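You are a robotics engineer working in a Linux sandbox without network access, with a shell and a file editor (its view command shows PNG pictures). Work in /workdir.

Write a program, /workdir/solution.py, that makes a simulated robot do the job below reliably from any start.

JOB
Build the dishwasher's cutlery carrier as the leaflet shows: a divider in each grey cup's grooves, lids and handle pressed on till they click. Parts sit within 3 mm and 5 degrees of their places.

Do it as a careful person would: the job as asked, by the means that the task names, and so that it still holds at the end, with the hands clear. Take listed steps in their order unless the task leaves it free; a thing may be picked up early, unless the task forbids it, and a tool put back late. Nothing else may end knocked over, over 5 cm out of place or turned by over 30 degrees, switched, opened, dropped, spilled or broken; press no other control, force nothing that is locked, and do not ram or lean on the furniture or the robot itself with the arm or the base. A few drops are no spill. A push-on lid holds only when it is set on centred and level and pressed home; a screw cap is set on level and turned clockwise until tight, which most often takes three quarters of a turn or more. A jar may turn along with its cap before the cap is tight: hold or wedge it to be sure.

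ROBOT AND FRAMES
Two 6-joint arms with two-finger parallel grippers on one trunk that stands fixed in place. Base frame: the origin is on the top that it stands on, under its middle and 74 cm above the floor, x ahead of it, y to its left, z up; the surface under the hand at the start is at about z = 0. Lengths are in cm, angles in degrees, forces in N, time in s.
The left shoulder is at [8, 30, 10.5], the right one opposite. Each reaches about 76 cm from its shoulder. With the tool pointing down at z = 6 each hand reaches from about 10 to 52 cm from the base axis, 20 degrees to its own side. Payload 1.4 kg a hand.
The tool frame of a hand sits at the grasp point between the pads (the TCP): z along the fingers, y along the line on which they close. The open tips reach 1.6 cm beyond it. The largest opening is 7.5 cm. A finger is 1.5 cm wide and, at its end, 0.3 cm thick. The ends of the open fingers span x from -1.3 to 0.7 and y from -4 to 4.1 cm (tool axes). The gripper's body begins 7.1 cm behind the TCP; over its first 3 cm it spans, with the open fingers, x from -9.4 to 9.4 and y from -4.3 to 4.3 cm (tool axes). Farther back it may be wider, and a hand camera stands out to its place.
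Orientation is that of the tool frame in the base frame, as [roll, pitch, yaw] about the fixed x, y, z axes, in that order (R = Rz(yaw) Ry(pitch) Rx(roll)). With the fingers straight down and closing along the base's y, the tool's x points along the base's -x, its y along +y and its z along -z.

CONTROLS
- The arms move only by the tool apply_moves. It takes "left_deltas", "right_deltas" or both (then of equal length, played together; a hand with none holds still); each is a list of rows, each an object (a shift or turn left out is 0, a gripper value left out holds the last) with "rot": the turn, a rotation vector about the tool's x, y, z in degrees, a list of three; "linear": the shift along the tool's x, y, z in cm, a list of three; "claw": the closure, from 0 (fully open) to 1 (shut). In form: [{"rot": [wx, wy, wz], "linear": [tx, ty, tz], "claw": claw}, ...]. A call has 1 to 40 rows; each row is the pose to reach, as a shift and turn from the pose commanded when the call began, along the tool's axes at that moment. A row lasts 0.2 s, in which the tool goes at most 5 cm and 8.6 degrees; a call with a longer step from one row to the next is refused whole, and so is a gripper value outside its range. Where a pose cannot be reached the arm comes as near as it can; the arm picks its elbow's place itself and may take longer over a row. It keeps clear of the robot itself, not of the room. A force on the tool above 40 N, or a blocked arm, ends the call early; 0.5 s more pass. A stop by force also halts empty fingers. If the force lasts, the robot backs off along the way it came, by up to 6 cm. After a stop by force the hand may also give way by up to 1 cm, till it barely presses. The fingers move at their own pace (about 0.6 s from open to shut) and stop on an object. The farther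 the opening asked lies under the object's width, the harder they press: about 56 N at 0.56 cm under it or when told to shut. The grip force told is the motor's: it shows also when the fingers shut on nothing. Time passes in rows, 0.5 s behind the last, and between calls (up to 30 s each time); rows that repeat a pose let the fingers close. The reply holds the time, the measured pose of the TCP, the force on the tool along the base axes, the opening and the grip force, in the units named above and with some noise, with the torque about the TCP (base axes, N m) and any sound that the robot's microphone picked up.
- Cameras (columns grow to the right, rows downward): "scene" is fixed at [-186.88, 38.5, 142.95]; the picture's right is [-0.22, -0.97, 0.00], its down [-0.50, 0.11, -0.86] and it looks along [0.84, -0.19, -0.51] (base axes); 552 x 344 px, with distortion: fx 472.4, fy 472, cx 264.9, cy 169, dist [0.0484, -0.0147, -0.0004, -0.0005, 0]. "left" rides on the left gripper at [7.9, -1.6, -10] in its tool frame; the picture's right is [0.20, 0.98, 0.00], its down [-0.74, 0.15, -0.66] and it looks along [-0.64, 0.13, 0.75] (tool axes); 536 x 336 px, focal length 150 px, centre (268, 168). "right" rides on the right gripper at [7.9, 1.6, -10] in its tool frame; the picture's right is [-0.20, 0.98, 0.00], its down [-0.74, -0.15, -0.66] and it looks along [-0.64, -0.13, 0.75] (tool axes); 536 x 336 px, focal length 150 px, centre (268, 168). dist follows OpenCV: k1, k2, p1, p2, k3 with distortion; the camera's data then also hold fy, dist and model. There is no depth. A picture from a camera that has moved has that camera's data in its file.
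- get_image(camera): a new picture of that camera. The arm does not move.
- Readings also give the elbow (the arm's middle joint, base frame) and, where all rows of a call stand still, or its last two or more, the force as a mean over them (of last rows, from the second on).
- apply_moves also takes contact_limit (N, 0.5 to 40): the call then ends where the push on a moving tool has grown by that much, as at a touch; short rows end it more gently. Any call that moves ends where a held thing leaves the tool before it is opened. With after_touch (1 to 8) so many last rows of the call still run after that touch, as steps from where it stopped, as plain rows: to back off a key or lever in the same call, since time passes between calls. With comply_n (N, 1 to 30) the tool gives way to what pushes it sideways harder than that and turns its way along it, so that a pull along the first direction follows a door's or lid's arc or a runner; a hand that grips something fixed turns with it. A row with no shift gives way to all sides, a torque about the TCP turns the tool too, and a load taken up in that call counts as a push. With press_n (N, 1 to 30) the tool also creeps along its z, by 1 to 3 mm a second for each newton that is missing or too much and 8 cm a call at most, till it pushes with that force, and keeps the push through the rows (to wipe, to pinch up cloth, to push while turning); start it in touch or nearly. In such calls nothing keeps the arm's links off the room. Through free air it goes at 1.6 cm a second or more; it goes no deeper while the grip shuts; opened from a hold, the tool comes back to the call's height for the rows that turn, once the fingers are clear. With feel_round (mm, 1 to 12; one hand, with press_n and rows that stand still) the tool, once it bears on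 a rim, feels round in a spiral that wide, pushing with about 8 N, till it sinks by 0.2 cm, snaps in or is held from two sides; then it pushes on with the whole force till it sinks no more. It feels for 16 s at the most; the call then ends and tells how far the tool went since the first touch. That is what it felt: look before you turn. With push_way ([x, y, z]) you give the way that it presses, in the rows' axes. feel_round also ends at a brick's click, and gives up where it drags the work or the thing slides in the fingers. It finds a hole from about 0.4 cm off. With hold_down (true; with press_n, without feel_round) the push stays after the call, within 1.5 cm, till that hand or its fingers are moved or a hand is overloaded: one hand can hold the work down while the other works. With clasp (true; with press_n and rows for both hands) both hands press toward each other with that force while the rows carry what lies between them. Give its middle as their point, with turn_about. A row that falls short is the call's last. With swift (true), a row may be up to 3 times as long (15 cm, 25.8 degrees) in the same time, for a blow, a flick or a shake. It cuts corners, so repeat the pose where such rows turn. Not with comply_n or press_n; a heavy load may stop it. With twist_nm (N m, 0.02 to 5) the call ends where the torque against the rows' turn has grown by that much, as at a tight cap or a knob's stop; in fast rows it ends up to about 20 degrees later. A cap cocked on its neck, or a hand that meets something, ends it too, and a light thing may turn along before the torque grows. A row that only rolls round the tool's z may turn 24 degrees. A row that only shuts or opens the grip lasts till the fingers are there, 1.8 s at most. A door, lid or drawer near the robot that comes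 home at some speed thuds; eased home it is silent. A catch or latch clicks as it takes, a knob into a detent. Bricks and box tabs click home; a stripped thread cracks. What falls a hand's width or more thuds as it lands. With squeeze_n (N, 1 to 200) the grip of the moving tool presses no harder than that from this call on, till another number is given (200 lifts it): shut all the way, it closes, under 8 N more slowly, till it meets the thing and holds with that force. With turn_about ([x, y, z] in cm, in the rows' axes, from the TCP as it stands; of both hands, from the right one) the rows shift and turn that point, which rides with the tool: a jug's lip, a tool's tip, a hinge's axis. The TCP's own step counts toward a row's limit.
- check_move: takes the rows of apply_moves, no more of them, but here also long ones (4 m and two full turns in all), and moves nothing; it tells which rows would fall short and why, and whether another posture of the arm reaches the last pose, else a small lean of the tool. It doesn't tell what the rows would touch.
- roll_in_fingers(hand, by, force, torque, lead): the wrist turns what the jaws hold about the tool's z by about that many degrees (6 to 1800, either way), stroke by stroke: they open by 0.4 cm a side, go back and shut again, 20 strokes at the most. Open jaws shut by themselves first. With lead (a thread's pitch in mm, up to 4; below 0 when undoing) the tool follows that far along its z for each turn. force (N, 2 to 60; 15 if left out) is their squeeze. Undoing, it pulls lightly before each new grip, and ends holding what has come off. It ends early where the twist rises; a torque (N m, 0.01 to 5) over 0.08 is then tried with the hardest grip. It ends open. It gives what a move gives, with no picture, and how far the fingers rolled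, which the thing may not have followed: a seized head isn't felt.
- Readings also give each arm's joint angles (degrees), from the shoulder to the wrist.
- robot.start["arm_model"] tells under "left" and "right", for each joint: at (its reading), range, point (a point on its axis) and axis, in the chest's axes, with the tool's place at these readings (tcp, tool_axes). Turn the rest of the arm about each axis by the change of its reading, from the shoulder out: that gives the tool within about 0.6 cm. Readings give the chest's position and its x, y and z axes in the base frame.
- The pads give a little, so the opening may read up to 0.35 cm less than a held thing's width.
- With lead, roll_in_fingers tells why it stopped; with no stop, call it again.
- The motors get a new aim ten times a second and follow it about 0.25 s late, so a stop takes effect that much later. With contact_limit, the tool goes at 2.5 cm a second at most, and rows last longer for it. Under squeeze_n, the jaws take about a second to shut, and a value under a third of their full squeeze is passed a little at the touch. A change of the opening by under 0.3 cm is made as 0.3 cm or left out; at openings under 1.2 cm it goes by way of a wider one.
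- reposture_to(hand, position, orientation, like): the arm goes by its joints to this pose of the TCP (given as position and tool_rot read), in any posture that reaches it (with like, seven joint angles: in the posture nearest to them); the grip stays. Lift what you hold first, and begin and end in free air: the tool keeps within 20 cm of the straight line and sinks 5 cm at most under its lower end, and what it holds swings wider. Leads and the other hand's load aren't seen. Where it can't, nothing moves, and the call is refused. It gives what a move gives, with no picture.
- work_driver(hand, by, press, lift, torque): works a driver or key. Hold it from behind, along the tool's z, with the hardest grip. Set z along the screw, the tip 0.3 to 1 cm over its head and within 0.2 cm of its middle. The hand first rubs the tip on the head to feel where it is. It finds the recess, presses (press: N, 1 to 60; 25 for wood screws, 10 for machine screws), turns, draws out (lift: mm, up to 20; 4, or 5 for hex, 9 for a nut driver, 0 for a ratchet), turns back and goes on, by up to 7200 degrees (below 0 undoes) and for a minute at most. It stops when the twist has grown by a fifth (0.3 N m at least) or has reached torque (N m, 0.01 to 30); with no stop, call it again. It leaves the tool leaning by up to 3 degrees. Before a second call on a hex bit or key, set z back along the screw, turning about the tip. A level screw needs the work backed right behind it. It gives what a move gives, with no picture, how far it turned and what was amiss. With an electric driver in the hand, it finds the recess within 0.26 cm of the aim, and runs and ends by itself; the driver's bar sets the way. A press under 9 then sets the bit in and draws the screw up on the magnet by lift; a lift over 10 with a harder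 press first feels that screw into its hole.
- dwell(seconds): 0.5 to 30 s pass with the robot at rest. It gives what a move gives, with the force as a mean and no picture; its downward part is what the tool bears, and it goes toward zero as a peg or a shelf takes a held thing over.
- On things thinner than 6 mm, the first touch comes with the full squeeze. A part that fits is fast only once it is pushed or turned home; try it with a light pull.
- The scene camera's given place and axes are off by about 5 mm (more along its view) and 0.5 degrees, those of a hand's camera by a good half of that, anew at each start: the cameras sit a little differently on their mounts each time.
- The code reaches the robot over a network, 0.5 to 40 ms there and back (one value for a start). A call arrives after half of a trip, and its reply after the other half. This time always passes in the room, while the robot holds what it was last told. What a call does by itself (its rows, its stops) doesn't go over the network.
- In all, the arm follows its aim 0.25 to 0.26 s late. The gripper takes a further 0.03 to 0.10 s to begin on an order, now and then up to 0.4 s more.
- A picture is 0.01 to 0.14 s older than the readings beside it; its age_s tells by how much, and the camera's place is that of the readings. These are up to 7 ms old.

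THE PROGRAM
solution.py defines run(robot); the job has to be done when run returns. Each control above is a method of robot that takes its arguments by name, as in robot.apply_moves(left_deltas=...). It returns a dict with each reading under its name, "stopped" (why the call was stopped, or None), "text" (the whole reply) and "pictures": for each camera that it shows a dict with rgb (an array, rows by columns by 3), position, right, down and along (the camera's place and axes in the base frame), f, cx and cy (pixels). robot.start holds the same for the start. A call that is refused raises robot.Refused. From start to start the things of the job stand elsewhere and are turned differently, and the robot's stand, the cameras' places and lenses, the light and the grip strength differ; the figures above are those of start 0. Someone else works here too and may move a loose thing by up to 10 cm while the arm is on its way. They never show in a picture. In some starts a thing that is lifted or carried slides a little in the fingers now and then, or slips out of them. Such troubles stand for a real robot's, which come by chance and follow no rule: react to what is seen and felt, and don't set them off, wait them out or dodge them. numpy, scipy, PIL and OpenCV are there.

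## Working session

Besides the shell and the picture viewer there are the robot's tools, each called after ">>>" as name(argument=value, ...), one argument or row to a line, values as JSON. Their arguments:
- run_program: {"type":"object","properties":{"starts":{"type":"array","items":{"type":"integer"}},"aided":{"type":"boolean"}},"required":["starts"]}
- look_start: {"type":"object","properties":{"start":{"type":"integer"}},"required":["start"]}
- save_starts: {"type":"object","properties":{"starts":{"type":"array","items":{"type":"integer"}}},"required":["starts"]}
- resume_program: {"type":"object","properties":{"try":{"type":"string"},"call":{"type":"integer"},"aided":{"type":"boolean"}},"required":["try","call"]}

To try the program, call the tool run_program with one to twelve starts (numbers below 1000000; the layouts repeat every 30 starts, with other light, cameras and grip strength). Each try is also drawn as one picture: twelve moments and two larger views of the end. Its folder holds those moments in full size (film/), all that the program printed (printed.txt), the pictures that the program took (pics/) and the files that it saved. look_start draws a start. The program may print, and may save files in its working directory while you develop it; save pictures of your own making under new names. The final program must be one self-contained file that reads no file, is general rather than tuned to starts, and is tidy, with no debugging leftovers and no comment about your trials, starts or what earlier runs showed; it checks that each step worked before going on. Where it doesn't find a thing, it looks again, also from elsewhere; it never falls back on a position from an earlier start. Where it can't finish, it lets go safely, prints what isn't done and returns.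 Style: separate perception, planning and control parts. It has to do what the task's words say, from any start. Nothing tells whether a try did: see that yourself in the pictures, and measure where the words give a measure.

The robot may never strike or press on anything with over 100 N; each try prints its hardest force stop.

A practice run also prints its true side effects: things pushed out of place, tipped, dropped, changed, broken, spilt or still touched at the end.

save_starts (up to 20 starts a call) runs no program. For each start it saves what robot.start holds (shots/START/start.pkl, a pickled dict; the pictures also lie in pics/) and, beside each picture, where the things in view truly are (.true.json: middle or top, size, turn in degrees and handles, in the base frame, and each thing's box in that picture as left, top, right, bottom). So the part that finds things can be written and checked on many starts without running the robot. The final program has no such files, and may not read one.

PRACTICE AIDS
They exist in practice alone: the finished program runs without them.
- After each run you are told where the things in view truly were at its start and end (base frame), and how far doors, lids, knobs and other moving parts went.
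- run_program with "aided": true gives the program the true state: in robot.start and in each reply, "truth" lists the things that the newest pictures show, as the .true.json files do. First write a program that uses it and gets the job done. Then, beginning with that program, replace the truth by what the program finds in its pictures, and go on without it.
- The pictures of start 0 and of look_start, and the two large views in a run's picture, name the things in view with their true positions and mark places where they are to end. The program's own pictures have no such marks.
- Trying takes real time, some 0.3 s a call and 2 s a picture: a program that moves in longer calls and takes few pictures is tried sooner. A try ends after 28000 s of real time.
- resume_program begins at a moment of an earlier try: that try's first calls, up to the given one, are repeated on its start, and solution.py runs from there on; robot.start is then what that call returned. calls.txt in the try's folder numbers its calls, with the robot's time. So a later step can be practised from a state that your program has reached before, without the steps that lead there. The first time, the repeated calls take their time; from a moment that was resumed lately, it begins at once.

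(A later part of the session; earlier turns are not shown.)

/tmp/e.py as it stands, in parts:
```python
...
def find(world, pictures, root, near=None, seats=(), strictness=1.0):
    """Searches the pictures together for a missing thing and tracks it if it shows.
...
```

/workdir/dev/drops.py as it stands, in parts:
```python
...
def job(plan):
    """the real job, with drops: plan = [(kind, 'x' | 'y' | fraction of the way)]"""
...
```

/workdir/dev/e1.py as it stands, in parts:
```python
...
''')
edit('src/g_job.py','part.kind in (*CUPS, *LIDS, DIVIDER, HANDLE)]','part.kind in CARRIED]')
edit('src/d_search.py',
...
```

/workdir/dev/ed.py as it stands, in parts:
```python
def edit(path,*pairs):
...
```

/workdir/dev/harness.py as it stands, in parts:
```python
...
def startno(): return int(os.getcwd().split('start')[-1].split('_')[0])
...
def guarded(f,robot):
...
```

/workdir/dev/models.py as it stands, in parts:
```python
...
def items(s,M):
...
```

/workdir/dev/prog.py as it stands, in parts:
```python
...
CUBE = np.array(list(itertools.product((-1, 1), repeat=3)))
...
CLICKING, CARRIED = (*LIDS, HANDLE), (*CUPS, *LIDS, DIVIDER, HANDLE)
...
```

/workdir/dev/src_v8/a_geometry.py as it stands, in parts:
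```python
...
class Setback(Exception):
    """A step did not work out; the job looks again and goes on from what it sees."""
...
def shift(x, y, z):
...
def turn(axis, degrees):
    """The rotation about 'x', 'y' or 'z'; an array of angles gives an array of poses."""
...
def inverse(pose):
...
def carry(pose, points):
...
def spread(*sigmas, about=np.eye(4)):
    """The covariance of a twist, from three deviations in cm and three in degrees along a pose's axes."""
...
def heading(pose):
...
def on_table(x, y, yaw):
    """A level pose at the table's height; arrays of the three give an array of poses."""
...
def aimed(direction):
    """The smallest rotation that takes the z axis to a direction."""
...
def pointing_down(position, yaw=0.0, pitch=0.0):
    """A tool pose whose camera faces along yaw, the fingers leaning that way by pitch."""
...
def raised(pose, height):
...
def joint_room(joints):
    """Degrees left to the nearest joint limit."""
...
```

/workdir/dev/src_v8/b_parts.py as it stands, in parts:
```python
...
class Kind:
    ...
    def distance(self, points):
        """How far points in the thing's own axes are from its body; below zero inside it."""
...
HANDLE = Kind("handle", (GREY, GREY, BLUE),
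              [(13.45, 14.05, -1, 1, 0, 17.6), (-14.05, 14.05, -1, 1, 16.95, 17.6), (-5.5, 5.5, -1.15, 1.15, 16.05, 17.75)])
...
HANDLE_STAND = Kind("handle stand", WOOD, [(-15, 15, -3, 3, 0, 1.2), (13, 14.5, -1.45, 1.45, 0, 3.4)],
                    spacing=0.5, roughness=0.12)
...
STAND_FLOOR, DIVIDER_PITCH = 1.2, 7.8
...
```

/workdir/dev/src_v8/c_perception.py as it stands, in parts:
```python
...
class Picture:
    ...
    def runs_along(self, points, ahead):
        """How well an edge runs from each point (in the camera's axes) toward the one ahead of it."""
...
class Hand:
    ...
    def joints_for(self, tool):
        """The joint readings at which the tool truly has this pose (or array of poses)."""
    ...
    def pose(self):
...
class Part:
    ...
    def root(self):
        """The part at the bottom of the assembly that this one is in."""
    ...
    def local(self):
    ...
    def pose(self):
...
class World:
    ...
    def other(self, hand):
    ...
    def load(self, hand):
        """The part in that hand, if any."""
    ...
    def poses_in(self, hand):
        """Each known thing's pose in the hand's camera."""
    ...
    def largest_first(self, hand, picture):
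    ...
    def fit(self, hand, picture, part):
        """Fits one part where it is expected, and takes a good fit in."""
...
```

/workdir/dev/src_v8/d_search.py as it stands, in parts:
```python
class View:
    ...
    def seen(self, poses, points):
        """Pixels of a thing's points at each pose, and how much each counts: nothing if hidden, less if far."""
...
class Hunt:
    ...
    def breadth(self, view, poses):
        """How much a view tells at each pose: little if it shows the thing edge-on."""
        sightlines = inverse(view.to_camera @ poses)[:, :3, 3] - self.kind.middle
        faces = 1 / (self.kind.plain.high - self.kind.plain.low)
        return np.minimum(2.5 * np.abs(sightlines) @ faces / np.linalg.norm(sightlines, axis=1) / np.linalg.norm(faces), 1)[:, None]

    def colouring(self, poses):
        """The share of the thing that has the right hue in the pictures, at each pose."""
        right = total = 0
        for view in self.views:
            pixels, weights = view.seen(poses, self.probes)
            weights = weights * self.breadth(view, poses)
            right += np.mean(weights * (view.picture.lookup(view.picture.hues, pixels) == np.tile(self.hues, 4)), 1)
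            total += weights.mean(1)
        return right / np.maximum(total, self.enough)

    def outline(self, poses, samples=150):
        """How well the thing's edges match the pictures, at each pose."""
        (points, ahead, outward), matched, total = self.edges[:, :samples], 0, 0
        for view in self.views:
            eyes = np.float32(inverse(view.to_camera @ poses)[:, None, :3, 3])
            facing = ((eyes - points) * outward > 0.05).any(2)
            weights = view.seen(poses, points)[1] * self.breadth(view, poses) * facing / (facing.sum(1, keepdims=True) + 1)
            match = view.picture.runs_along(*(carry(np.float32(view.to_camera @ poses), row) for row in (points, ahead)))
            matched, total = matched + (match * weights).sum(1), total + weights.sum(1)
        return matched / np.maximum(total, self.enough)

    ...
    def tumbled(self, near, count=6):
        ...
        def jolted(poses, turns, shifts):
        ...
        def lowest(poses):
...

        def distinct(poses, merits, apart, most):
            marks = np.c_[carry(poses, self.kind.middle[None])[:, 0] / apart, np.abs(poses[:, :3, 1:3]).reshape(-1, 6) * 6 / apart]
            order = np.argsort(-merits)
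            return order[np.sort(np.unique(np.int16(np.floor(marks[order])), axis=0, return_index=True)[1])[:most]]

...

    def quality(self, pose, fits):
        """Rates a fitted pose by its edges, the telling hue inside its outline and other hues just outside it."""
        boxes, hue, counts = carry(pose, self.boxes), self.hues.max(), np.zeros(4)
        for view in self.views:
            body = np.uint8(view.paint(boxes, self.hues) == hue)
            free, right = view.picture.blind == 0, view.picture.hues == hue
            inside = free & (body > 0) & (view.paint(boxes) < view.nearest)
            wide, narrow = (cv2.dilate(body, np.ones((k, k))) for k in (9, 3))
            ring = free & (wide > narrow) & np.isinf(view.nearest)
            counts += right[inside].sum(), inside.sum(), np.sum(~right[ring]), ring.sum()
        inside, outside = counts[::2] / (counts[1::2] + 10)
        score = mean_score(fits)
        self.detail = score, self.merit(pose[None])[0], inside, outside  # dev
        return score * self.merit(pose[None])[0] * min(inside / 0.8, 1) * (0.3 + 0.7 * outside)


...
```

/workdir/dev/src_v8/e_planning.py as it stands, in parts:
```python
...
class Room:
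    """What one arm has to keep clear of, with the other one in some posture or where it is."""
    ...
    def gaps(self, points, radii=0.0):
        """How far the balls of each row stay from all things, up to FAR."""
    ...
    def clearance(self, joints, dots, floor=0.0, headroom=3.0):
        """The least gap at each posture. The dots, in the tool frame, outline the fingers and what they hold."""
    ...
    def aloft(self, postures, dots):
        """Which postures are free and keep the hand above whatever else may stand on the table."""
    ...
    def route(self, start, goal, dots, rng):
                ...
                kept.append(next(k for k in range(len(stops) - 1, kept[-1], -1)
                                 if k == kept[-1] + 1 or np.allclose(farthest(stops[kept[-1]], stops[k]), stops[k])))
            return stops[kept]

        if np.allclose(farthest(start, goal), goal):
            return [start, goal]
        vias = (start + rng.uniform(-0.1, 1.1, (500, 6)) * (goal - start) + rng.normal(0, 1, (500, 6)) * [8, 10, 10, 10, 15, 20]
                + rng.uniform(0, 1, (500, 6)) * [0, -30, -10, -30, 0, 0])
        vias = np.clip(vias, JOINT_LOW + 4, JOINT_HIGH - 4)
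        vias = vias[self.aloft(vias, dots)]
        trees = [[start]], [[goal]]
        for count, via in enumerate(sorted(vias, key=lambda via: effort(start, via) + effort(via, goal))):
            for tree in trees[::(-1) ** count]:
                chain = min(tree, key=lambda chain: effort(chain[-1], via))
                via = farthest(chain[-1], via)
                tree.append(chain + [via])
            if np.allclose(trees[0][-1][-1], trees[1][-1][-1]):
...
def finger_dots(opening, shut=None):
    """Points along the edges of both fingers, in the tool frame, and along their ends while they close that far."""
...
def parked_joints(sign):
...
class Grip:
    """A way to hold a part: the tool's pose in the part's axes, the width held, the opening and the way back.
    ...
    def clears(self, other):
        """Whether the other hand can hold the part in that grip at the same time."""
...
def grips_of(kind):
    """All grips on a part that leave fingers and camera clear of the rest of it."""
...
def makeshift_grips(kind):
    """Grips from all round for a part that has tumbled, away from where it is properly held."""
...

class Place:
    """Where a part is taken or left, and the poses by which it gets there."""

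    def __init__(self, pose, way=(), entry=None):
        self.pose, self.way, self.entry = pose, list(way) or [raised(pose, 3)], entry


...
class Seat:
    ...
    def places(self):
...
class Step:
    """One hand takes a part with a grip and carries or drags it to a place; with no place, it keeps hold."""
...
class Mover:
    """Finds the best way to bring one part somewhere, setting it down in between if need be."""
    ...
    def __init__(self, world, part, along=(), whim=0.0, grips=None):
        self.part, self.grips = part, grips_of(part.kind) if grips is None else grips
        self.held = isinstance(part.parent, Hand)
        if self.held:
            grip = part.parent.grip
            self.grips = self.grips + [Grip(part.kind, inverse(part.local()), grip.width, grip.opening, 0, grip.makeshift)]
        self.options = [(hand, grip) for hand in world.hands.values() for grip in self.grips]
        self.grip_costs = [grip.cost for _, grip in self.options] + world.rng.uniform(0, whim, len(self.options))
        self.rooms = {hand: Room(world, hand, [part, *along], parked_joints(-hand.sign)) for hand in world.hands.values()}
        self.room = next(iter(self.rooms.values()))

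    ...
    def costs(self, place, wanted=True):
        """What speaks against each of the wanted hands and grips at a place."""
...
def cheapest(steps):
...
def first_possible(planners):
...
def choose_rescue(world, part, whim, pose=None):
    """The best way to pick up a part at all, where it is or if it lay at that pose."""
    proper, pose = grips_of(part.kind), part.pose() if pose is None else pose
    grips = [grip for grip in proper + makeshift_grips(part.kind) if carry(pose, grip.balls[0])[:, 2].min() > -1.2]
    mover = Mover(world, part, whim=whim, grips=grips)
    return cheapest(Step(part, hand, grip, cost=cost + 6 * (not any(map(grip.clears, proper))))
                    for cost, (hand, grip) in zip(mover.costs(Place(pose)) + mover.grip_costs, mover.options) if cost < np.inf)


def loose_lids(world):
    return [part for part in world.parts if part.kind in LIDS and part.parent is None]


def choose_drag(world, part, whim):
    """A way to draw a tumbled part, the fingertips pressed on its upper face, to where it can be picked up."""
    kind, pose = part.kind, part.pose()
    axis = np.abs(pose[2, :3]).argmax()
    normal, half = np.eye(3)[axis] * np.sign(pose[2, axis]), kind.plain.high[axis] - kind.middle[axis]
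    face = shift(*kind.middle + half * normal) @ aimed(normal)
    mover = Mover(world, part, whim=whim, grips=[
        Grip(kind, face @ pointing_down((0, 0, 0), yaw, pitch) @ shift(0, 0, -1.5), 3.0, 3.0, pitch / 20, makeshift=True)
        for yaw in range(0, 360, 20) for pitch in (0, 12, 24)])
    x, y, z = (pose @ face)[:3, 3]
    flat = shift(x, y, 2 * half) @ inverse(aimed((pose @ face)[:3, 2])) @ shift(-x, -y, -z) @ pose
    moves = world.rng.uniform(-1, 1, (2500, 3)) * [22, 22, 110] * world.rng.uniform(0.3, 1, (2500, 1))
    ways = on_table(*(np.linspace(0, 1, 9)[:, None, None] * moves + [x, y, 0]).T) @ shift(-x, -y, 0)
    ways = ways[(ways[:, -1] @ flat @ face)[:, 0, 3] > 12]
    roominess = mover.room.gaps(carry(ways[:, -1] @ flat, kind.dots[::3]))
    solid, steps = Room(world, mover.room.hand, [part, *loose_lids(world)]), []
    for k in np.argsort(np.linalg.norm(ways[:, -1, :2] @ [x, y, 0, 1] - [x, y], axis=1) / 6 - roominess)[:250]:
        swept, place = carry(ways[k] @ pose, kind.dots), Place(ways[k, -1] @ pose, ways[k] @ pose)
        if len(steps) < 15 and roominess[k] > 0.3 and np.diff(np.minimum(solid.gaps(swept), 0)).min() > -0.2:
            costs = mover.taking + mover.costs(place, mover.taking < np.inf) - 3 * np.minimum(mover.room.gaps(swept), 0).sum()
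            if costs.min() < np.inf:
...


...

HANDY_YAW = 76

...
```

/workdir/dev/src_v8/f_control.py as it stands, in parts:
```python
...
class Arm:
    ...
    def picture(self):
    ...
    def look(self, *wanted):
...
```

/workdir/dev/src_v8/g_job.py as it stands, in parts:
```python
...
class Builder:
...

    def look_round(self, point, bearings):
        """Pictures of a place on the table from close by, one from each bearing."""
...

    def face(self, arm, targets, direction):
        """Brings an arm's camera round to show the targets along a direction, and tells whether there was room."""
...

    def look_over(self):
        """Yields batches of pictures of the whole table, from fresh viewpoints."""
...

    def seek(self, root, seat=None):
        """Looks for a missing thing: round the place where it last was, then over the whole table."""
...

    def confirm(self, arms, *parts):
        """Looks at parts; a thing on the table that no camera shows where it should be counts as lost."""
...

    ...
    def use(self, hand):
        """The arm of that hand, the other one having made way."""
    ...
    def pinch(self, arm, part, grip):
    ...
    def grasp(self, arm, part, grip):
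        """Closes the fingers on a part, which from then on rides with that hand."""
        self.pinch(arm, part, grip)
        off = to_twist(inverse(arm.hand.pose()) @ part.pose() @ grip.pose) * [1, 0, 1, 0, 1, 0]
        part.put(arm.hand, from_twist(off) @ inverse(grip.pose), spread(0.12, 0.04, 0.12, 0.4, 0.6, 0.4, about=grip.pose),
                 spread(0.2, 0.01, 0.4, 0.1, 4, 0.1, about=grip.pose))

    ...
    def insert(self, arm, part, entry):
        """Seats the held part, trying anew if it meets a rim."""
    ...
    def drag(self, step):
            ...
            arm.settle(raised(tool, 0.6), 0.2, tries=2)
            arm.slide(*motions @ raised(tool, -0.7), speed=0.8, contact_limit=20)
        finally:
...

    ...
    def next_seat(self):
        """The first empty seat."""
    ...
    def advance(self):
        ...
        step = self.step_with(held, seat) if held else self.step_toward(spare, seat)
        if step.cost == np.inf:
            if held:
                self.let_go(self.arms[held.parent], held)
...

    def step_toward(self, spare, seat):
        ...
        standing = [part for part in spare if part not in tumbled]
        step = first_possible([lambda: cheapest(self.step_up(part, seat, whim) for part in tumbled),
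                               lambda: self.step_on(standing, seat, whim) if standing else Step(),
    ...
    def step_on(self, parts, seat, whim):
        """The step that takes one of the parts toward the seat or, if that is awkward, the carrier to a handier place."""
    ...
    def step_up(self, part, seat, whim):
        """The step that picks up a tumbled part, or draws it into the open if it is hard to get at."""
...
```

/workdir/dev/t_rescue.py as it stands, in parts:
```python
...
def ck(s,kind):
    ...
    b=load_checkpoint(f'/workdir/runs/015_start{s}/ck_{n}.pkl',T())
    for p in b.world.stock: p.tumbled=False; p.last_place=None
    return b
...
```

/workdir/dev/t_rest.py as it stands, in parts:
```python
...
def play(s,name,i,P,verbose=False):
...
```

```bash
cd /workdir && cat >> /tmp/e.py <<'F'
edit('src/g_job.py',
 ("    def look_round(self, point, bearings):","    def face(self"),
'''    def look_round(self, point):
        """Pictures of a place on the table from close by, from three sides."""
        hands = [hand for hand in self.arms if not self.world.load(hand)]
        arm, pictures = self.use(max(hands, key=lambda hand: hand.sign * point[1])), []
        targets = np.r_[point[:2], 2.5] + CUBE * [8, 8, 2.5]
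        for bearing in self.world.rng.uniform(0, 120) + np.array([0, 120, 240]):
            if self.face(arm, targets, turn("z", bearing)[:3, :3] @ [0.6, 0, 0.8]):
                arm.look()
                pictures.append(arm.latest)
        return pictures

''',
 ("    def seek(self, root, seat=None):","    def confirm(self"),
'''    def searches(self, root):
        """Yields ever more pictures of where a missing thing may be, the place that they show and how strict to be."""
        close, wide = [], []
        for _ in range(2 * bool(root.hints)):
            close += self.look_round(root.hints[-1])
            yield close, root.hints[-1], 1.6
        for batch in self.look_over():
            wide += batch
            yield close + wide, None, 1.3
        if root.hints and root.kind in CARRIED:
            place = likeliest_place(self.world, wide, root)
            yield self.look_round(place), place, 1.6
            yield close, root.hints[-1], 1.0
        yield close + wide, None, 1.0

    def seek(self, root, seat=None):
        """Looks for a missing thing: round the place where it last was, then over the whole table."""
        seats = [seat for seat in (seat, self.racks.get(root))
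                 if seat and seat.kind is root.kind and seat.holder.root().found]
        if not any(pictures and find(self.world, pictures, root, near, seats, strictness)
                   for pictures, near, strictness in self.searches(root)):
            raise Setback(f"cannot find the {root.kind.name}")

''',
 "        self.pinch(arm, part, grip)\n        off = ","        self.pinch(arm, part, grip)\n        part.hints.clear()\n        off = ",
 "raised(tool, -0.7), speed=0.8, contact_limit=20","raised(tool, -1.5), speed=0.8, contact_limit=25")
edit('src/e_planning.py',
 ("    mover = Mover(world, part, whim=whim, grips=[\n","    x, y, z = (pose @ face)"),
'''    opening = 0.65 * np.delete(kind.plain.high - kind.plain.low, axis).min()
    touches = [Grip(kind, face @ pointing_down((0, 0, 0), yaw, pitch) @ shift(0, 0, -1.5),
                    opening, opening, pitch / 20, makeshift=True)
               for yaw in range(0, 360, 20) for pitch in (0, 12, 24)]
    if kind.distance(face[None, :3, 3])[0] > 0.8:
        return Step()
    mover = Mover(world, part, whim=whim, grips=touches)
''')
F
python3 /tmp/e.py && python3 dev/build.py && sed -i 's/p.last_place=None/p.hints=[]/' dev/t_rescue.py && grep -n "def choose_drag" -A32 src/e_planning.py | head -50; sed -n 1,40p dev/t_rest.py
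```

```text
428:def choose_drag(world, part, whim):
429-    """A way to draw a tumbled part, the fingertips pressed on its upper face, to where it can be picked up."""
430-    kind, pose = part.kind, part.pose()
431-    axis = np.abs(pose[2, :3]).argmax()
432-    normal, half = np.eye(3)[axis] * np.sign(pose[2, axis]), kind.plain.high[axis] - kind.middle[axis]
433-    face = shift(*kind.middle + half * normal) @ aimed(normal)
434-    opening = 0.65 * np.delete(kind.plain.high - kind.plain.low, axis).min()
435-    touches = [Grip(kind, face @ pointing_down((0, 0, 0), yaw, pitch) @ shift(0, 0, -1.5),
436-                    opening, opening, pitch / 20, makeshift=True)
437-               for yaw in range(0, 360, 20) for pitch in (0, 12, 24)]
438-    if kind.distance(face[None, :3, 3])[0] > 0.8:
439-        return Step()
440-    mover = Mover(world, part, whim=whim, grips=touches)
441-    x, y, z = (pose @ face)[:3, 3]
442-    flat = shift(x, y, 2 * half) @ inverse(aimed((pose @ face)[:3, 2])) @ shift(-x, -y, -z) @ pose
443-    moves = world.rng.uniform(-1, 1, (2500, 3)) * [22, 22, 110] * world.rng.uniform(0.3, 1, (2500, 1))
444-    ways = on_table(*(np.linspace(0, 1, 9)[:, None, None] * moves + [x, y, 0]).T) @ shift(-x, -y, 0)
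445-    ways = ways[(ways[:, -1] @ flat @ face)[:, 0, 3] > 12]
446-    roominess = mover.room.gaps(carry(ways[:, -1] @ flat, kind.dots[::3]))
447-    solid, steps = Room(world, mover.room.hand, [part, *loose_lids(world)]), []
448-    for k in np.argsort(np.linalg.norm(ways[:, -1, :2] @ [x, y, 0, 1] - [x, y], axis=1) / 6 - roominess)[:250]:
449-        swept, place = carry(ways[k] @ pose, kind.dots), Place(ways[k, -1] @ pose, ways[k] @ pose)
450-        if len(steps) < 15 and roominess[k] > 0.3 and np.diff(np.minimum(solid.gaps(swept), 0)).min() > -0.2:
451-            costs = mover.taking + mover.costs(place, mover.taking < np.inf) - 3 * np.minimum(mover.room.gaps(swept), 0).sum()
452-            if costs.min() < np.inf:
453-                afterwards = min(choose_rescue(world, part, whim, ways[k, -1] @ flat).cost, 30) - roominess[k]
454-                steps.append(Step(part, *mover.options[costs.argmin()], place, costs.min() + afterwards, drags=True))
455-    return cheapest(steps)
456-
457-
458-def choose_hand_over(world, part, seat, whim):
459-    """A place in mid-air where the other hand can take over a held part, with a grip that can seat it.
460-
from t_rescue import *
from gen_rest import settle
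def play(s,name,i,P,verbose=False):
    b=ck(s,name); w=b.world; seat=b.next_seat(); part=w.stock[i]; rng=np.random.default_rng(0)
    for h in w.hands.values(): h.assume(parked_joints(h.sign))
    if P[2,2]>.995 and P[2,3]<.2: P=on_table(*P[:2,3],heading(P))
    part.lay(P); b.setbacks=1; txt=''
    for hop in range(9):
        held=part.parent in b.arms
        st=b.step_with(part,seat) if held else b.step_up(part,seat,.7*b.setbacks)
        if st.cost==np.inf:
            others=[p for p in w.all(DIVIDER) if p is not part and p.parent.kind is DIVIDER_STAND]
            if part.kind is DIVIDER and others and not held:
                for p in others: b.next_seat().fill(p)
                seat=b.next_seat(); txt+='+'; continue
            if verbose: return b,part
            return txt+'!'
        if st.drags: txt+='~' if st.cost<25 else '%'; part.lay(settle(w,part,raised(st.place.pose,1.5),rng)); b.setbacks+=1
        elif st.place is None or held and st.hand is not part.parent:
            txt+=st.hand.side[0]+('m' if st.grip.makeshift else 's'); part.put(st.hand,inverse(st.grip.pose),np.eye(6)*1e-4); st.hand.grip=st.grip
        else: return txt+('D' if st.place.entry and st.place.entry.seat is seat else 'P')
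    return txt+'?'
if __name__=='__main__':
    R=pickle.load(open(f'rest_{sys.argv[1]}.pkl','rb')); out_={}; t0=time.time()
    for n,(s,name,i,P) in enumerate(R):
        if len(sys.argv)>2 and name not in sys.argv[2]: continue
        c=carry(P,KINDS[name].middle[None])[0]; a=np.abs(P[2,:3]).argmax()
        out_.setdefault(name,[]).append(f"{n}:{'xyz'[a]}{'-' if a==2 and P[2,2]<0 else ''}{np.degrees(np.arccos(min(1,abs(P[2,a])))):.0f}h{c[2]:.0f}={play(s,name,i,P)}")
    for k,v in out_.items(): print(k,sum(x[-1] in 'DP' for x in v),'/',len(v),' '.join(v))
    print(time.time()-t0)
```

```bash
cd /workdir/dev && cat > t_x.py <<'F'
from t_rest import *
for f,n in ((0,66),(1,22)):
    s,name,i,P=pickle.load(open(f'rest_{f}.pkl','rb'))[n]
    r=play(s,name,i,P,True)
    if isinstance(r,str): print(r); continue
    b,part=r; w=b.world; seat=b.next_seat(); print(s,part.parent and part.parent.side, 'frame',b.frame.pose()[:2,3],heading(b.frame.pose()),'seat',seat.kind.name,seat.pose()[:3,3])
    g=part.parent.grip; print(g.pose[:3,3],g.pose[:3,2],g.makeshift)
    m=Mover(w,part); goals=list(filter(m.fits,seat.places())); L=np.min([m.costs(x) for x in goals],0)
    print(len(goals),[(h.side,gr.pose[2,3].round(1),round(c,1)) for c,(h,gr) in zip(L,m.options) if c<np.inf][:20])
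F
python3 t_x.py
```

```text
55 left frame [ 25.36 -20.32] 89.48450104145567 seat divider [ 25.34 -23.46   0.71]
[ 0.  -0.   0.2] [-0.29  0.    0.96] False
8 []
38 left frame [ 22.06 -22.52] 86.51941554961493 seat divider [ 21.88 -25.62   0.71]
[ 0.  -0.   0.7] [-0.17  0.    0.98] False
8 []
```

```bash
cd /workdir && cat dev/final.py && python3 dev/final.py && awk 'length>120 {print FILENAME":"FNR": "length": "$0}' src/*.py | grep -v "self.note" | cut -c1-230; wc -l solution.py
```

```text
"""writes the self-contained solution.py from src, without the development hooks"""
import glob,re,ast
src=''.join(open(f).read() for f in sorted(glob.glob('/workdir/src/*.py')))
src=src.replace("    def note(self, *words):\n        pass\n\n","")
src=''.join(l for l in src.splitlines(True) if 'self.note(' not in l and not l.rstrip().endswith('# dev')).rstrip()+'\n'
ast.parse(src); open('/workdir/solution.py','w').write(src); print(len(src.splitlines()),'lines')
2291 lines
src/b_parts.py:129: 124:               [(13.45, 14.05, -1, 1, 0, 17.6), (-14.05, 14.05, -1, 1, 16.95, 17.6), (-5.5, 5.5, -1.15, 1.15, 16.05, 17.75)])
src/c_perception.py:463: 121:         return [(other.kind.plain, pose) for other, pose in self.poses_in(hand).items() if other is not part] + [gripper]
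src/d_search.py:47: 132:         return np.minimum(2.5 * np.abs(sightlines) @ faces / np.linalg.norm(sightlines, axis=1) / np.linalg.norm(faces), 1)[:, None]
src/d_search.py:65: 123:             weights = view.seen(poses, points)[1] * self.breadth(view, poses) * facing / (facing.sum(1, keepdims=True) + 1)
src/d_search.py:66: 121:             match = view.picture.runs_along(*(carry(np.float32(view.to_camera @ poses), row) for row in (points, ahead)))
src/d_search.py:111: 131:             marks = np.c_[carry(poses, self.kind.middle[None])[:, 0] / apart, np.abs(poses[:, :3, 1:3]).reshape(-1, 6) * 6 / apart]
src/d_search.py:117: 126:         faces = Rotation.from_euler("xy", [(0, 0), (180, 0), (90, 0), (0, 90)], degrees=True)[self.rng.integers(4, size=size)]
src/d_search.py:122: 129:         for kept, children, jitter, samples in ((2500, 10, 1.2, 0), (1200, 15, 0.9, 20), (500, 20, 0.6, 30), (120, 30, 0.45, 50),
src/d_search.py:126: 133:             steps = self.rng.normal(0, jitter, (len(best) * children, 6)) * (np.arange(len(best) * children) % children > 0)[:, None]
src/d_search.py:127: 123:             poses = jolted(np.repeat(poses[best], children, 0), Rotation.from_rotvec(turning * steps[:, :3]), steps[:, 3:])
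src/d_search.py:217: 122:             fits += [world.fit(hand, picture, part) for part in world.largest_first(hand, picture) if part.root() is root]
src/e_planning.py:66: 128:         vias = (start + rng.uniform(-0.1, 1.1, (500, 6)) * (goal - start) + rng.normal(0, 1, (500, 6)) * [8, 10, 10, 10, 15, 20]
src/e_planning.py:194: 121:         ways = [((x, 0, 17.3), across_z, 0.65) for x in (-9, 9)] + [((x, 0, 12), across_x, 0.6) for x in (-13.75, 13.75)]
src/e_planning.py:320: 123:             self.grips = self.grips + [Grip(part.kind, inverse(part.local()), grip.width, grip.opening, 0, grip.makeshift)]
src/e_planning.py:323: 122:         self.rooms = {hand: Room(world, hand, [part, *along], parked_joints(-hand.sign)) for hand in world.hands.values()}
src/e_planning.py:421: 127:                     for cost, (hand, grip) in zip(mover.costs(Place(pose)) + mover.grip_costs, mover.options) if cost < np.inf)
src/e_planning.py:451: 126:             costs = mover.taking + mover.costs(place, mover.taking < np.inf) - 3 * np.minimum(mover.room.gaps(swept), 0).sum()
src/e_planning.py:466: 125:     leaving = np.min([mover.costs(goal) for goal in filter(mover.fits, seat.places())], 0, initial=np.inf) + mover.grip_costs
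src/e_planning.py:477: 137:     handy[handy] = mover.rooms[giver].aloft(postures[handy], np.r_[finger_dots(giver.grip.opening), carry(part.local(), part.kind.dots)])
src/e_planning.py:484: 134:                 if room[k] > 12 and Room(world, taker, [part], postures[k]).clearance(joints[k], finger_dots(grip.opening)).min() > 0:
src/f_control.py:58: 131:         rows = np.r_[0, np.cumsum(np.maximum(np.linalg.norm(steps[:, :3, 3], axis=1) / speed, turns / min(7.5, 4 * speed)) + 1e-6)]
src/g_job.py:16: 124:         for kind, stand, xs in ((DIVIDER, DIVIDER_STAND, (-DIVIDER_PITCH, 0, DIVIDER_PITCH)), (HANDLE, HANDLE_STAND, (0,))):
src/g_job.py:156: 122:         part.put(arm.hand, from_twist(off) @ inverse(grip.pose), spread(0.12, 0.04, 0.12, 0.4, 0.6, 0.4, about=grip.pose),
src/g_job.py:371: 126:                                lambda: cheapest(choose_rescue(self.world, part, whim) for part in standing if self.setbacks)])
src/g_job.py:378: 122:         """The step that takes one of the parts toward the seat or, if that is awkward, the carrier to a handier place."""
src/g_job.py:386: 131:         step = first_possible([lambda: choose_step(self.world, [part], seat, whim), lambda: choose_rescue(self.world, part, whim)])
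2291 solution.py
```

```bash
cd /workdir && cat > /tmp/e.py <<'F'
import sys; sys.path.insert(0,'/workdir/dev')
from ed import edit
edit('src/b_parts.py',
 "(-14.05, 14.05, -1, 1, 16.95, 17.6), (-5.5,","(-14.05, 14.05, -1, 1, 16.95, 17.6),\n               (-5.5,")
edit('src/c_perception.py',
 "        return [(other.kind.plain, pose) for other, pose in self.poses_in(hand).items() if other is not part] + [gripper]\n",
 "        others = [(other.kind.plain, pose) for other, pose in self.poses_in(hand).items() if other is not part]\n        return others + [gripper]\n")
edit('src/d_search.py',
 ("        faces = 1 / (self.kind.plain.high","    def colouring"),
'''        faces = 1 / (self.kind.plain.high - self.kind.plain.low)
        face_on = np.abs(sightlines) @ faces / np.linalg.norm(sightlines, axis=1) / np.linalg.norm(faces)
        return np.minimum(2.5 * face_on, 1)[:, None]

''',
 ("            eyes = np.float32(inverse(view.to_camera @ poses)","            matched, total = matched"),
'''            in_camera = np.float32(view.to_camera @ poses)
            facing = ((inverse(in_camera)[:, None, :3, 3] - points) * outward > 0.05).any(2)
            facing = facing / (facing.sum(1, keepdims=True) + 1)
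            weights = view.seen(poses, points)[1] * self.breadth(view, poses) * facing
            match = view.picture.runs_along(carry(in_camera, points), carry(in_camera, ahead))
''',
 ("        def distinct(poses, merits, apart, most):","    def quality(self"),
'''        def best_distinct(poses, merits, most):
            marks = np.c_[carry(poses, self.kind.middle[None])[:, 0] / 3, 2 * np.abs(poses[:, :3, 1:3]).reshape(-1, 6)]
            order = np.argsort(-merits)
            firsts = np.unique(np.int16(np.floor(marks[order])), axis=0, return_index=True)[1]
            return poses[order[np.sort(firsts)[:most]]]

        middle, corners, size = shift(*self.kind.middle), self.boxes.reshape(-1, 3), 80000
        turning = 1.3 / np.linalg.norm(self.kind.middle - self.kind.plain.low)
        faces = Rotation.from_euler("xy", [(0, 0), (180, 0), (90, 0), (0, 90)], degrees=True)
        leans = Rotation.from_rotvec(self.rng.normal(0, 0.7, (size, 3)) * self.rng.uniform(0, 1, (size, 1)) ** 2)
        poses = turn("z", self.rng.uniform(0, 360, size)) @ inverse(middle)
        poses = jolted(poses, leans * faces[self.rng.integers(4, size=size)], 0)
        poses[:, :2, 3] += near[:2] + self.rng.normal(0, 6.5, (size, 2))
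        poses[:, 2, 3] += 11 * self.rng.uniform(0, 1, size) ** 6 - lowest(poses)
        for kept, children, jitter, samples in ((2500, 10, 1.2, 0), (1200, 15, 0.9, 20), (500, 20, 0.6, 30),
                                                (120, 30, 0.45, 50), (30, 50, 0.25, 80), (count, 1, 0, 150)):
            merits = 0.4 * self.colouring(poses) + (self.outline(poses, samples) if samples else 0)
            poses = np.repeat(best_distinct(poses, merits, kept), children, 0)
            steps = self.rng.normal(0, jitter, (len(poses), 6))
            steps[::children] = 0
            poses = jolted(poses, Rotation.from_rotvec(turning * steps[:, :3]), steps[:, 3:])
        return poses

''',
 "            fits += [world.fit(hand, picture, part) for part in world.largest_first(hand, picture) if part.root() is root]\n",
 "            fits += [world.fit(hand, picture, part) for part in world.largest_first(hand, picture)\n                     if part.root() is root]\n")
edit('src/e_planning.py',
 ("        vias = (start + rng.uniform(-0.1, 1.1","        vias = np.clip(vias"),
'''        vias = (start + rng.uniform(-0.1, 1.1, (500, 6)) * (goal - start)
                + rng.normal(0, 1, (500, 6)) * [8, 10, 10, 10, 15, 20]
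                + rng.uniform(0, 1, (500, 6)) * [0, -30, -10, -30, 0, 0])
''',
 "for x in (-9, 9)] + [((x, 0, 12)","for x in (-9, 9)]\n        ways += [((x, 0, 12)",
 "            grip = part.parent.grip\n            self.grips = self.grips + [Grip(part.kind, inverse(part.local()), grip.width, grip.opening, 0, grip.makeshift)]\n",
 "            self.grips = self.grips + [present_grip(part)]\n",
 "        self.rooms = {hand: Room(world, hand, [part, *along], parked_joints(-hand.sign)) for hand in world.hands.values()}\n",
 "        self.rooms = {hand: Room(world, hand, [part, *along], parked_joints(-hand.sign))\n                      for hand in world.hands.values()}\n",
 "class Place:\n",
'''def present_grip(part):
    """The grip in which a held part now lies."""
    grip = part.parent.grip
    return Grip(part.kind, inverse(part.local()), grip.width, grip.opening, makeshift=grip.makeshift)


class Place:
''',
 ("    return cheapest(Step(part, hand, grip, cost=cost + 6","def loose_lids"),
'''    costs = mover.costs(Place(pose)) + mover.grip_costs
    return cheapest(Step(part, hand, grip, cost=cost + 6 * (not any(map(grip.clears, proper))))
                    for cost, (hand, grip) in zip(costs, mover.options) if cost < np.inf)


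''',
 ("def choose_drag(world, part, whim):","HANDY_YAW = 76"),
'''def upper_face(kind, pose):
    """The middle of a lying part's upper face in its own axes, z pointing out, and the part's axis across it."""
    axis = np.abs(pose[2, :3]).argmax()
    normal = np.eye(3)[axis] * np.sign(pose[2, axis])
    return shift(*kind.middle + normal * (kind.plain.high - kind.middle)) @ aimed(normal), axis


def choose_drag(world, part, whim):
    """A way to draw a tumbled part, the fingertips pressed on its upper face, to where it can be picked up."""
    kind, pose = part.kind, part.pose()
    (face, axis), size = upper_face(kind, pose), kind.plain.high - kind.plain.low
    if kind.distance(face[None, :3, 3])[0] > 0.8:
        return Step()
    opening = 0.65 * np.delete(size, axis).min()
    touches = [Grip(kind, face @ pointing_down((0, 0, 0), yaw, pitch) @ shift(0, 0, -1.5),
                    opening, opening, pitch / 20, makeshift=True)
               for yaw in range(0, 360, 20) for pitch in (0, 12, 24)]
    mover = Mover(world, part, whim=whim, grips=touches)
    x, y, z = (pose @ face)[:3, 3]
    flat = shift(x, y, size[axis]) @ inverse(aimed((pose @ face)[:3, 2])) @ shift(-x, -y, -z) @ pose
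    moves = world.rng.uniform(-1, 1, (2500, 3)) * [22, 22, 110] * world.rng.uniform(0.3, 1, (2500, 1))
    moves = moves[x + moves[:, 0] > 12]
    ways = on_table(*(np.linspace(0, 1, 9)[:, None, None] * moves + [x, y, 0]).T) @ shift(-x, -y, 0)
    roominess = mover.room.gaps(carry(ways[:, -1] @ flat, kind.dots[::3]))
    heavy, steps = Room(world, mover.room.hand, [part, *loose_lids(world)]), []
    for k in np.argsort(np.linalg.norm(moves[:, :2], axis=1) / 6 - roominess)[:250]:
        swept, place = carry(ways[k] @ pose, kind.dots), Place(ways[k, -1] @ pose, ways[k] @ pose)
        if len(steps) < 15 and roominess[k] > 0.3 and np.diff(np.minimum(heavy.gaps(swept), 0)).min() > -0.2:
            brushing = -3 * np.minimum(mover.room.gaps(swept), 0).sum()
            costs = mover.taking + mover.costs(place, mover.taking < np.inf) + brushing
            if costs.min() < np.inf:
                afterwards = min(choose_rescue(world, part, whim, ways[k, -1] @ flat).cost, 30) - roominess[k]
                steps.append(Step(part, *mover.options[costs.argmin()], place, costs.min() + afterwards, drags=True))
    return cheapest(steps)


def take_over_grips(mover, seat):
    """Grips for the other hand on a held part, with their costs: best are those that can seat it.

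    Failing that, it takes the part so that it can give it back with such a grip, or at least put it away.
    """
    giver, proper = mover.part.parent, grips_of(mover.part.kind)
    leaving = np.min([mover.costs(goal) for goal in filter(mover.fits, seat.places())], 0, initial=np.inf)
    seating = [(cost, hand, grip) for cost, (hand, grip) in zip(leaving + mover.grip_costs, mover.options)
               if grip in proper and cost < np.inf]
    return ([(cost, grip) for cost, hand, grip in seating if hand is not giver]
            + [(10 + grip.cost, grip) for grip in proper + makeshift_grips(mover.part.kind)
               if any(grip.clears(back) for _, hand, back in seating if hand is giver)]
            + [(20 + grip.cost, grip) for grip in proper if giver.grip.makeshift])


def choose_hand_over(world, part, seat, whim):
    """A place in mid-air where the other hand can take over a held part."""
    giver, taker, mover = part.parent, world.other(part.parent), Mover(world, part)
    holding = Grip(part.kind, inverse(part.local()), giver.grip.width, giver.grip.opening)
    dots = np.r_[finger_dots(holding.opening), carry(part.local(), part.kind.dots)]
    tools = np.tile(np.eye(4), (6000, 1, 1))
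    tools[:, :3, :3] = Rotation.random(len(tools), world.rng).as_matrix()
    tools[:, :3, 3] = world.rng.uniform([22, -12, 22], [38, 12, 32], (len(tools), 3))
    postures = giver.joints_for(tools)
    handy = joint_room(postures) > 15
    handy[handy] = mover.rooms[giver].aloft(postures[handy], dots)
    poses, postures = tools[handy] @ part.local(), postures[handy]
    for cost, grip in sorted(take_over_grips(mover, seat), key=lambda offer: offer[0] + world.rng.uniform(0, whim)):
        if holding.clears(grip):
            joints = taker.joints_for(poses[:, None] @ grip.pose @ np.array([np.eye(4), grip.back]))
            leeway = np.minimum(joint_room(joints).min(1), joint_room(postures))
            for k in np.argsort(-leeway)[:min(np.sum(leeway > 12), 5)]:
                if Room(world, taker, [part], postures[k]).clearance(joints[k], finger_dots(grip.opening)).min() > 0:
                    return Step(part, taker, grip, Place(poses[k]), cost)
    return Step()


''')
edit('src/f_control.py',
 "        rows = np.r_[0, np.cumsum(np.maximum(np.linalg.norm(steps[:, :3, 3], axis=1) / speed, turns / min(7.5, 4 * speed)) + 1e-6)]\n",
 "        shifts = np.linalg.norm(steps[:, :3, 3], axis=1)\n        rows = np.r_[0, np.cumsum(np.maximum(shifts / speed, turns / min(7.5, 4 * speed)) + 1e-6)]\n")
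edit('src/g_job.py',
 "(-DIVIDER_PITCH, 0, DIVIDER_PITCH)), (HANDLE, HANDLE_STAND, (0,))):","(-DIVIDER_PITCH, 0, DIVIDER_PITCH)),\n                                (HANDLE, HANDLE_STAND, (0,))):",
 "inverse(grip.pose), spread(0.12, 0.04,","inverse(grip.pose),\n                 spread(0.12, 0.04,",
 ("        step = first_possible([lambda: cheapest(self.step_up(","        if step.cost == np.inf:\n            for part in spare"),
'''        step = first_possible([
            lambda: cheapest(self.step_up(part, seat, whim) for part in tumbled),
            lambda: self.step_on(standing, seat, whim) if standing else Step(),
            lambda: cheapest(choose_rescue(self.world, part, whim) for part in standing if self.setbacks)])
''',
 "The step that takes one of the parts toward the seat or, if that is awkward, the carrier to a handier place.","The step that takes a part toward the seat or, if that is awkward, the carrier to a handier place.",
 "[part], seat, whim), lambda: choose_rescue(self.world, part, whim)])","[part], seat, whim),\n                               lambda: choose_rescue(self.world, part, whim)])")
F
python3 /tmp/e.py && python3 dev/build.py && awk 'length>120 {print FILENAME":"FNR": "length": "$0}' src/*.py | grep -v "self.note" | cut -c1-200; cd dev; (timeout 550 python3 t_rest.py 0 > /tmp/p0.txt 2>&1 &) ; timeout 550 python3 t_rest.py 1 > /tmp/p1.txt 2>&1; sleep 20; cut -c1-700 /tmp/p0.txt /tmp/p1.txt
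```

```text
grey cup 8 / 8 0:x22h4=~rmP 9:z0h5=D 18:x5h4=lmP 27:z18h6=D 36:z0h5=D 45:y0h5=rmlsD 54:x0h3=~rmP 63:y0h5=lmrsD
green cup 16 / 16 1:z13h6=D 2:z10h6=D 10:y27h15=rmlmrsD 11:x8h4=~rmP 19:y0h5=rmlmrsD 20:x0h3=lmP 28:x20h4=~~~rmlmrsD 29:z8h6=D 37:x16h5=~~~rmP 38:z0h5=D 46:x0h3=~lmP 47:z13h6=P 55:z0h5=D 56:x0h3=rmP 64:x8h4=~lmP 65:x0h3=~rmP
divider 26 / 32 3:y0h0=~rmlsD 4:y0h0=~rmlsD 5:y9h1=rmlsD 6:y0h0=rmlsD 12:y16h1=~rmlsD 13:z33h5=+! 14:y8h11=rmlsD 15:y0h0=+~rmlsD 21:y25h2=rmlsD 22:y34h3=+rmls! 23:x48h11=rmlsD 24:x32h2=rmlsD 30:z34h5=+! 31:x5h4=+! 32:y0h0=~rmlsD 33:y9h1=rmlsD 39:y0h0=rmlsD 40:y10h1=rmlsD 41:y24h2=rmlsD 42:y23h2=rmlsD 48:y0h0=+! 49:z0h4=D 50:y14h2=rmlsD 51:y17h1=+! 57:z33h4=rmlsD 58:z11h5=rslsD 59:y0h0=rmlsD 60:y33h3=rmlsD 66:y15h1=~rmlsD 67:y39h3=rmlsD 68:y0h0=~rmlsD 69:z13h5=~rmlsD
slotted lid 8 / 8 7:z0h1=D 16:z0h1=D 25:x13h3=rmlmrsD 34:z-0h1=rmlsD 43:z0h1=P 52:z0h11=D 61:z0h1=D 70:z0h1=P
handle 8 / 8 8:y11h3=rmlsD 17:y6h3=rmlsD 26:y4h2=rmlsD 35:z14h9=D 44:y7h3=rmlsD 53:y5h2=rmlsD 62:z7h9=D 71:y6h3=rmlsD
270.7875671386719
```

```bash
cd /workdir && cut -c1-900 /tmp/p0.txt | grep -E "^divider|cup" | cut -c1-60; cat > solution.py <<'F'
import sys; sys.path.insert(0,'/workdir/dev')
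from drops import *
CFG['calls']=1; CFG['ck']=('grey cup','green cup','divider','slotted lid','handle')
PLANS={72:[(GREEN_CUP,0.25),(DIVIDER,0.05),(HANDLE,0.7)],
78:[(GREEN_CUP,0.8),(DIVIDER,0.1),(GREEN_LID,0.75)],
80:[(GREY_CUP,0.5),(DIVIDER,0.25),(HANDLE,0.05)],
81:[(GREY_CUP,0.05),(DIVIDER,0.45),(HANDLE,0.2)],
83:[(GREEN_CUP,0.55),(DIVIDER,0.2),(BLUE_LID,0.95)],
86:[(DIVIDER,0.35),(BLUE_LID,0.7),(HANDLE,0.45)],
87:[(GREY_CUP,0.75),(DIVIDER,0.6),(GREEN_LID,0.1)],
89:[(GREY_CUP,0.9),(DIVIDER,0.12),(HANDLE,0.6)]}
def run(robot): guarded(job(PLANS[startno()]),robot)
F
```

```text
grey cup 7 / 8 0:x0h3=%%~rmP 9:z26h6=D 18:x0h3=~~~rmP 27:x0h
green cup 16 / 16 1:y0h4=rmlsP 2:y32h5=rmlsP 10:y0h5=lmrsD 1
divider 19 / 32 3:y11h2=rmlsD 4:y0h1=+! 5:y0h0=~rmlsD 6:y0h0
```

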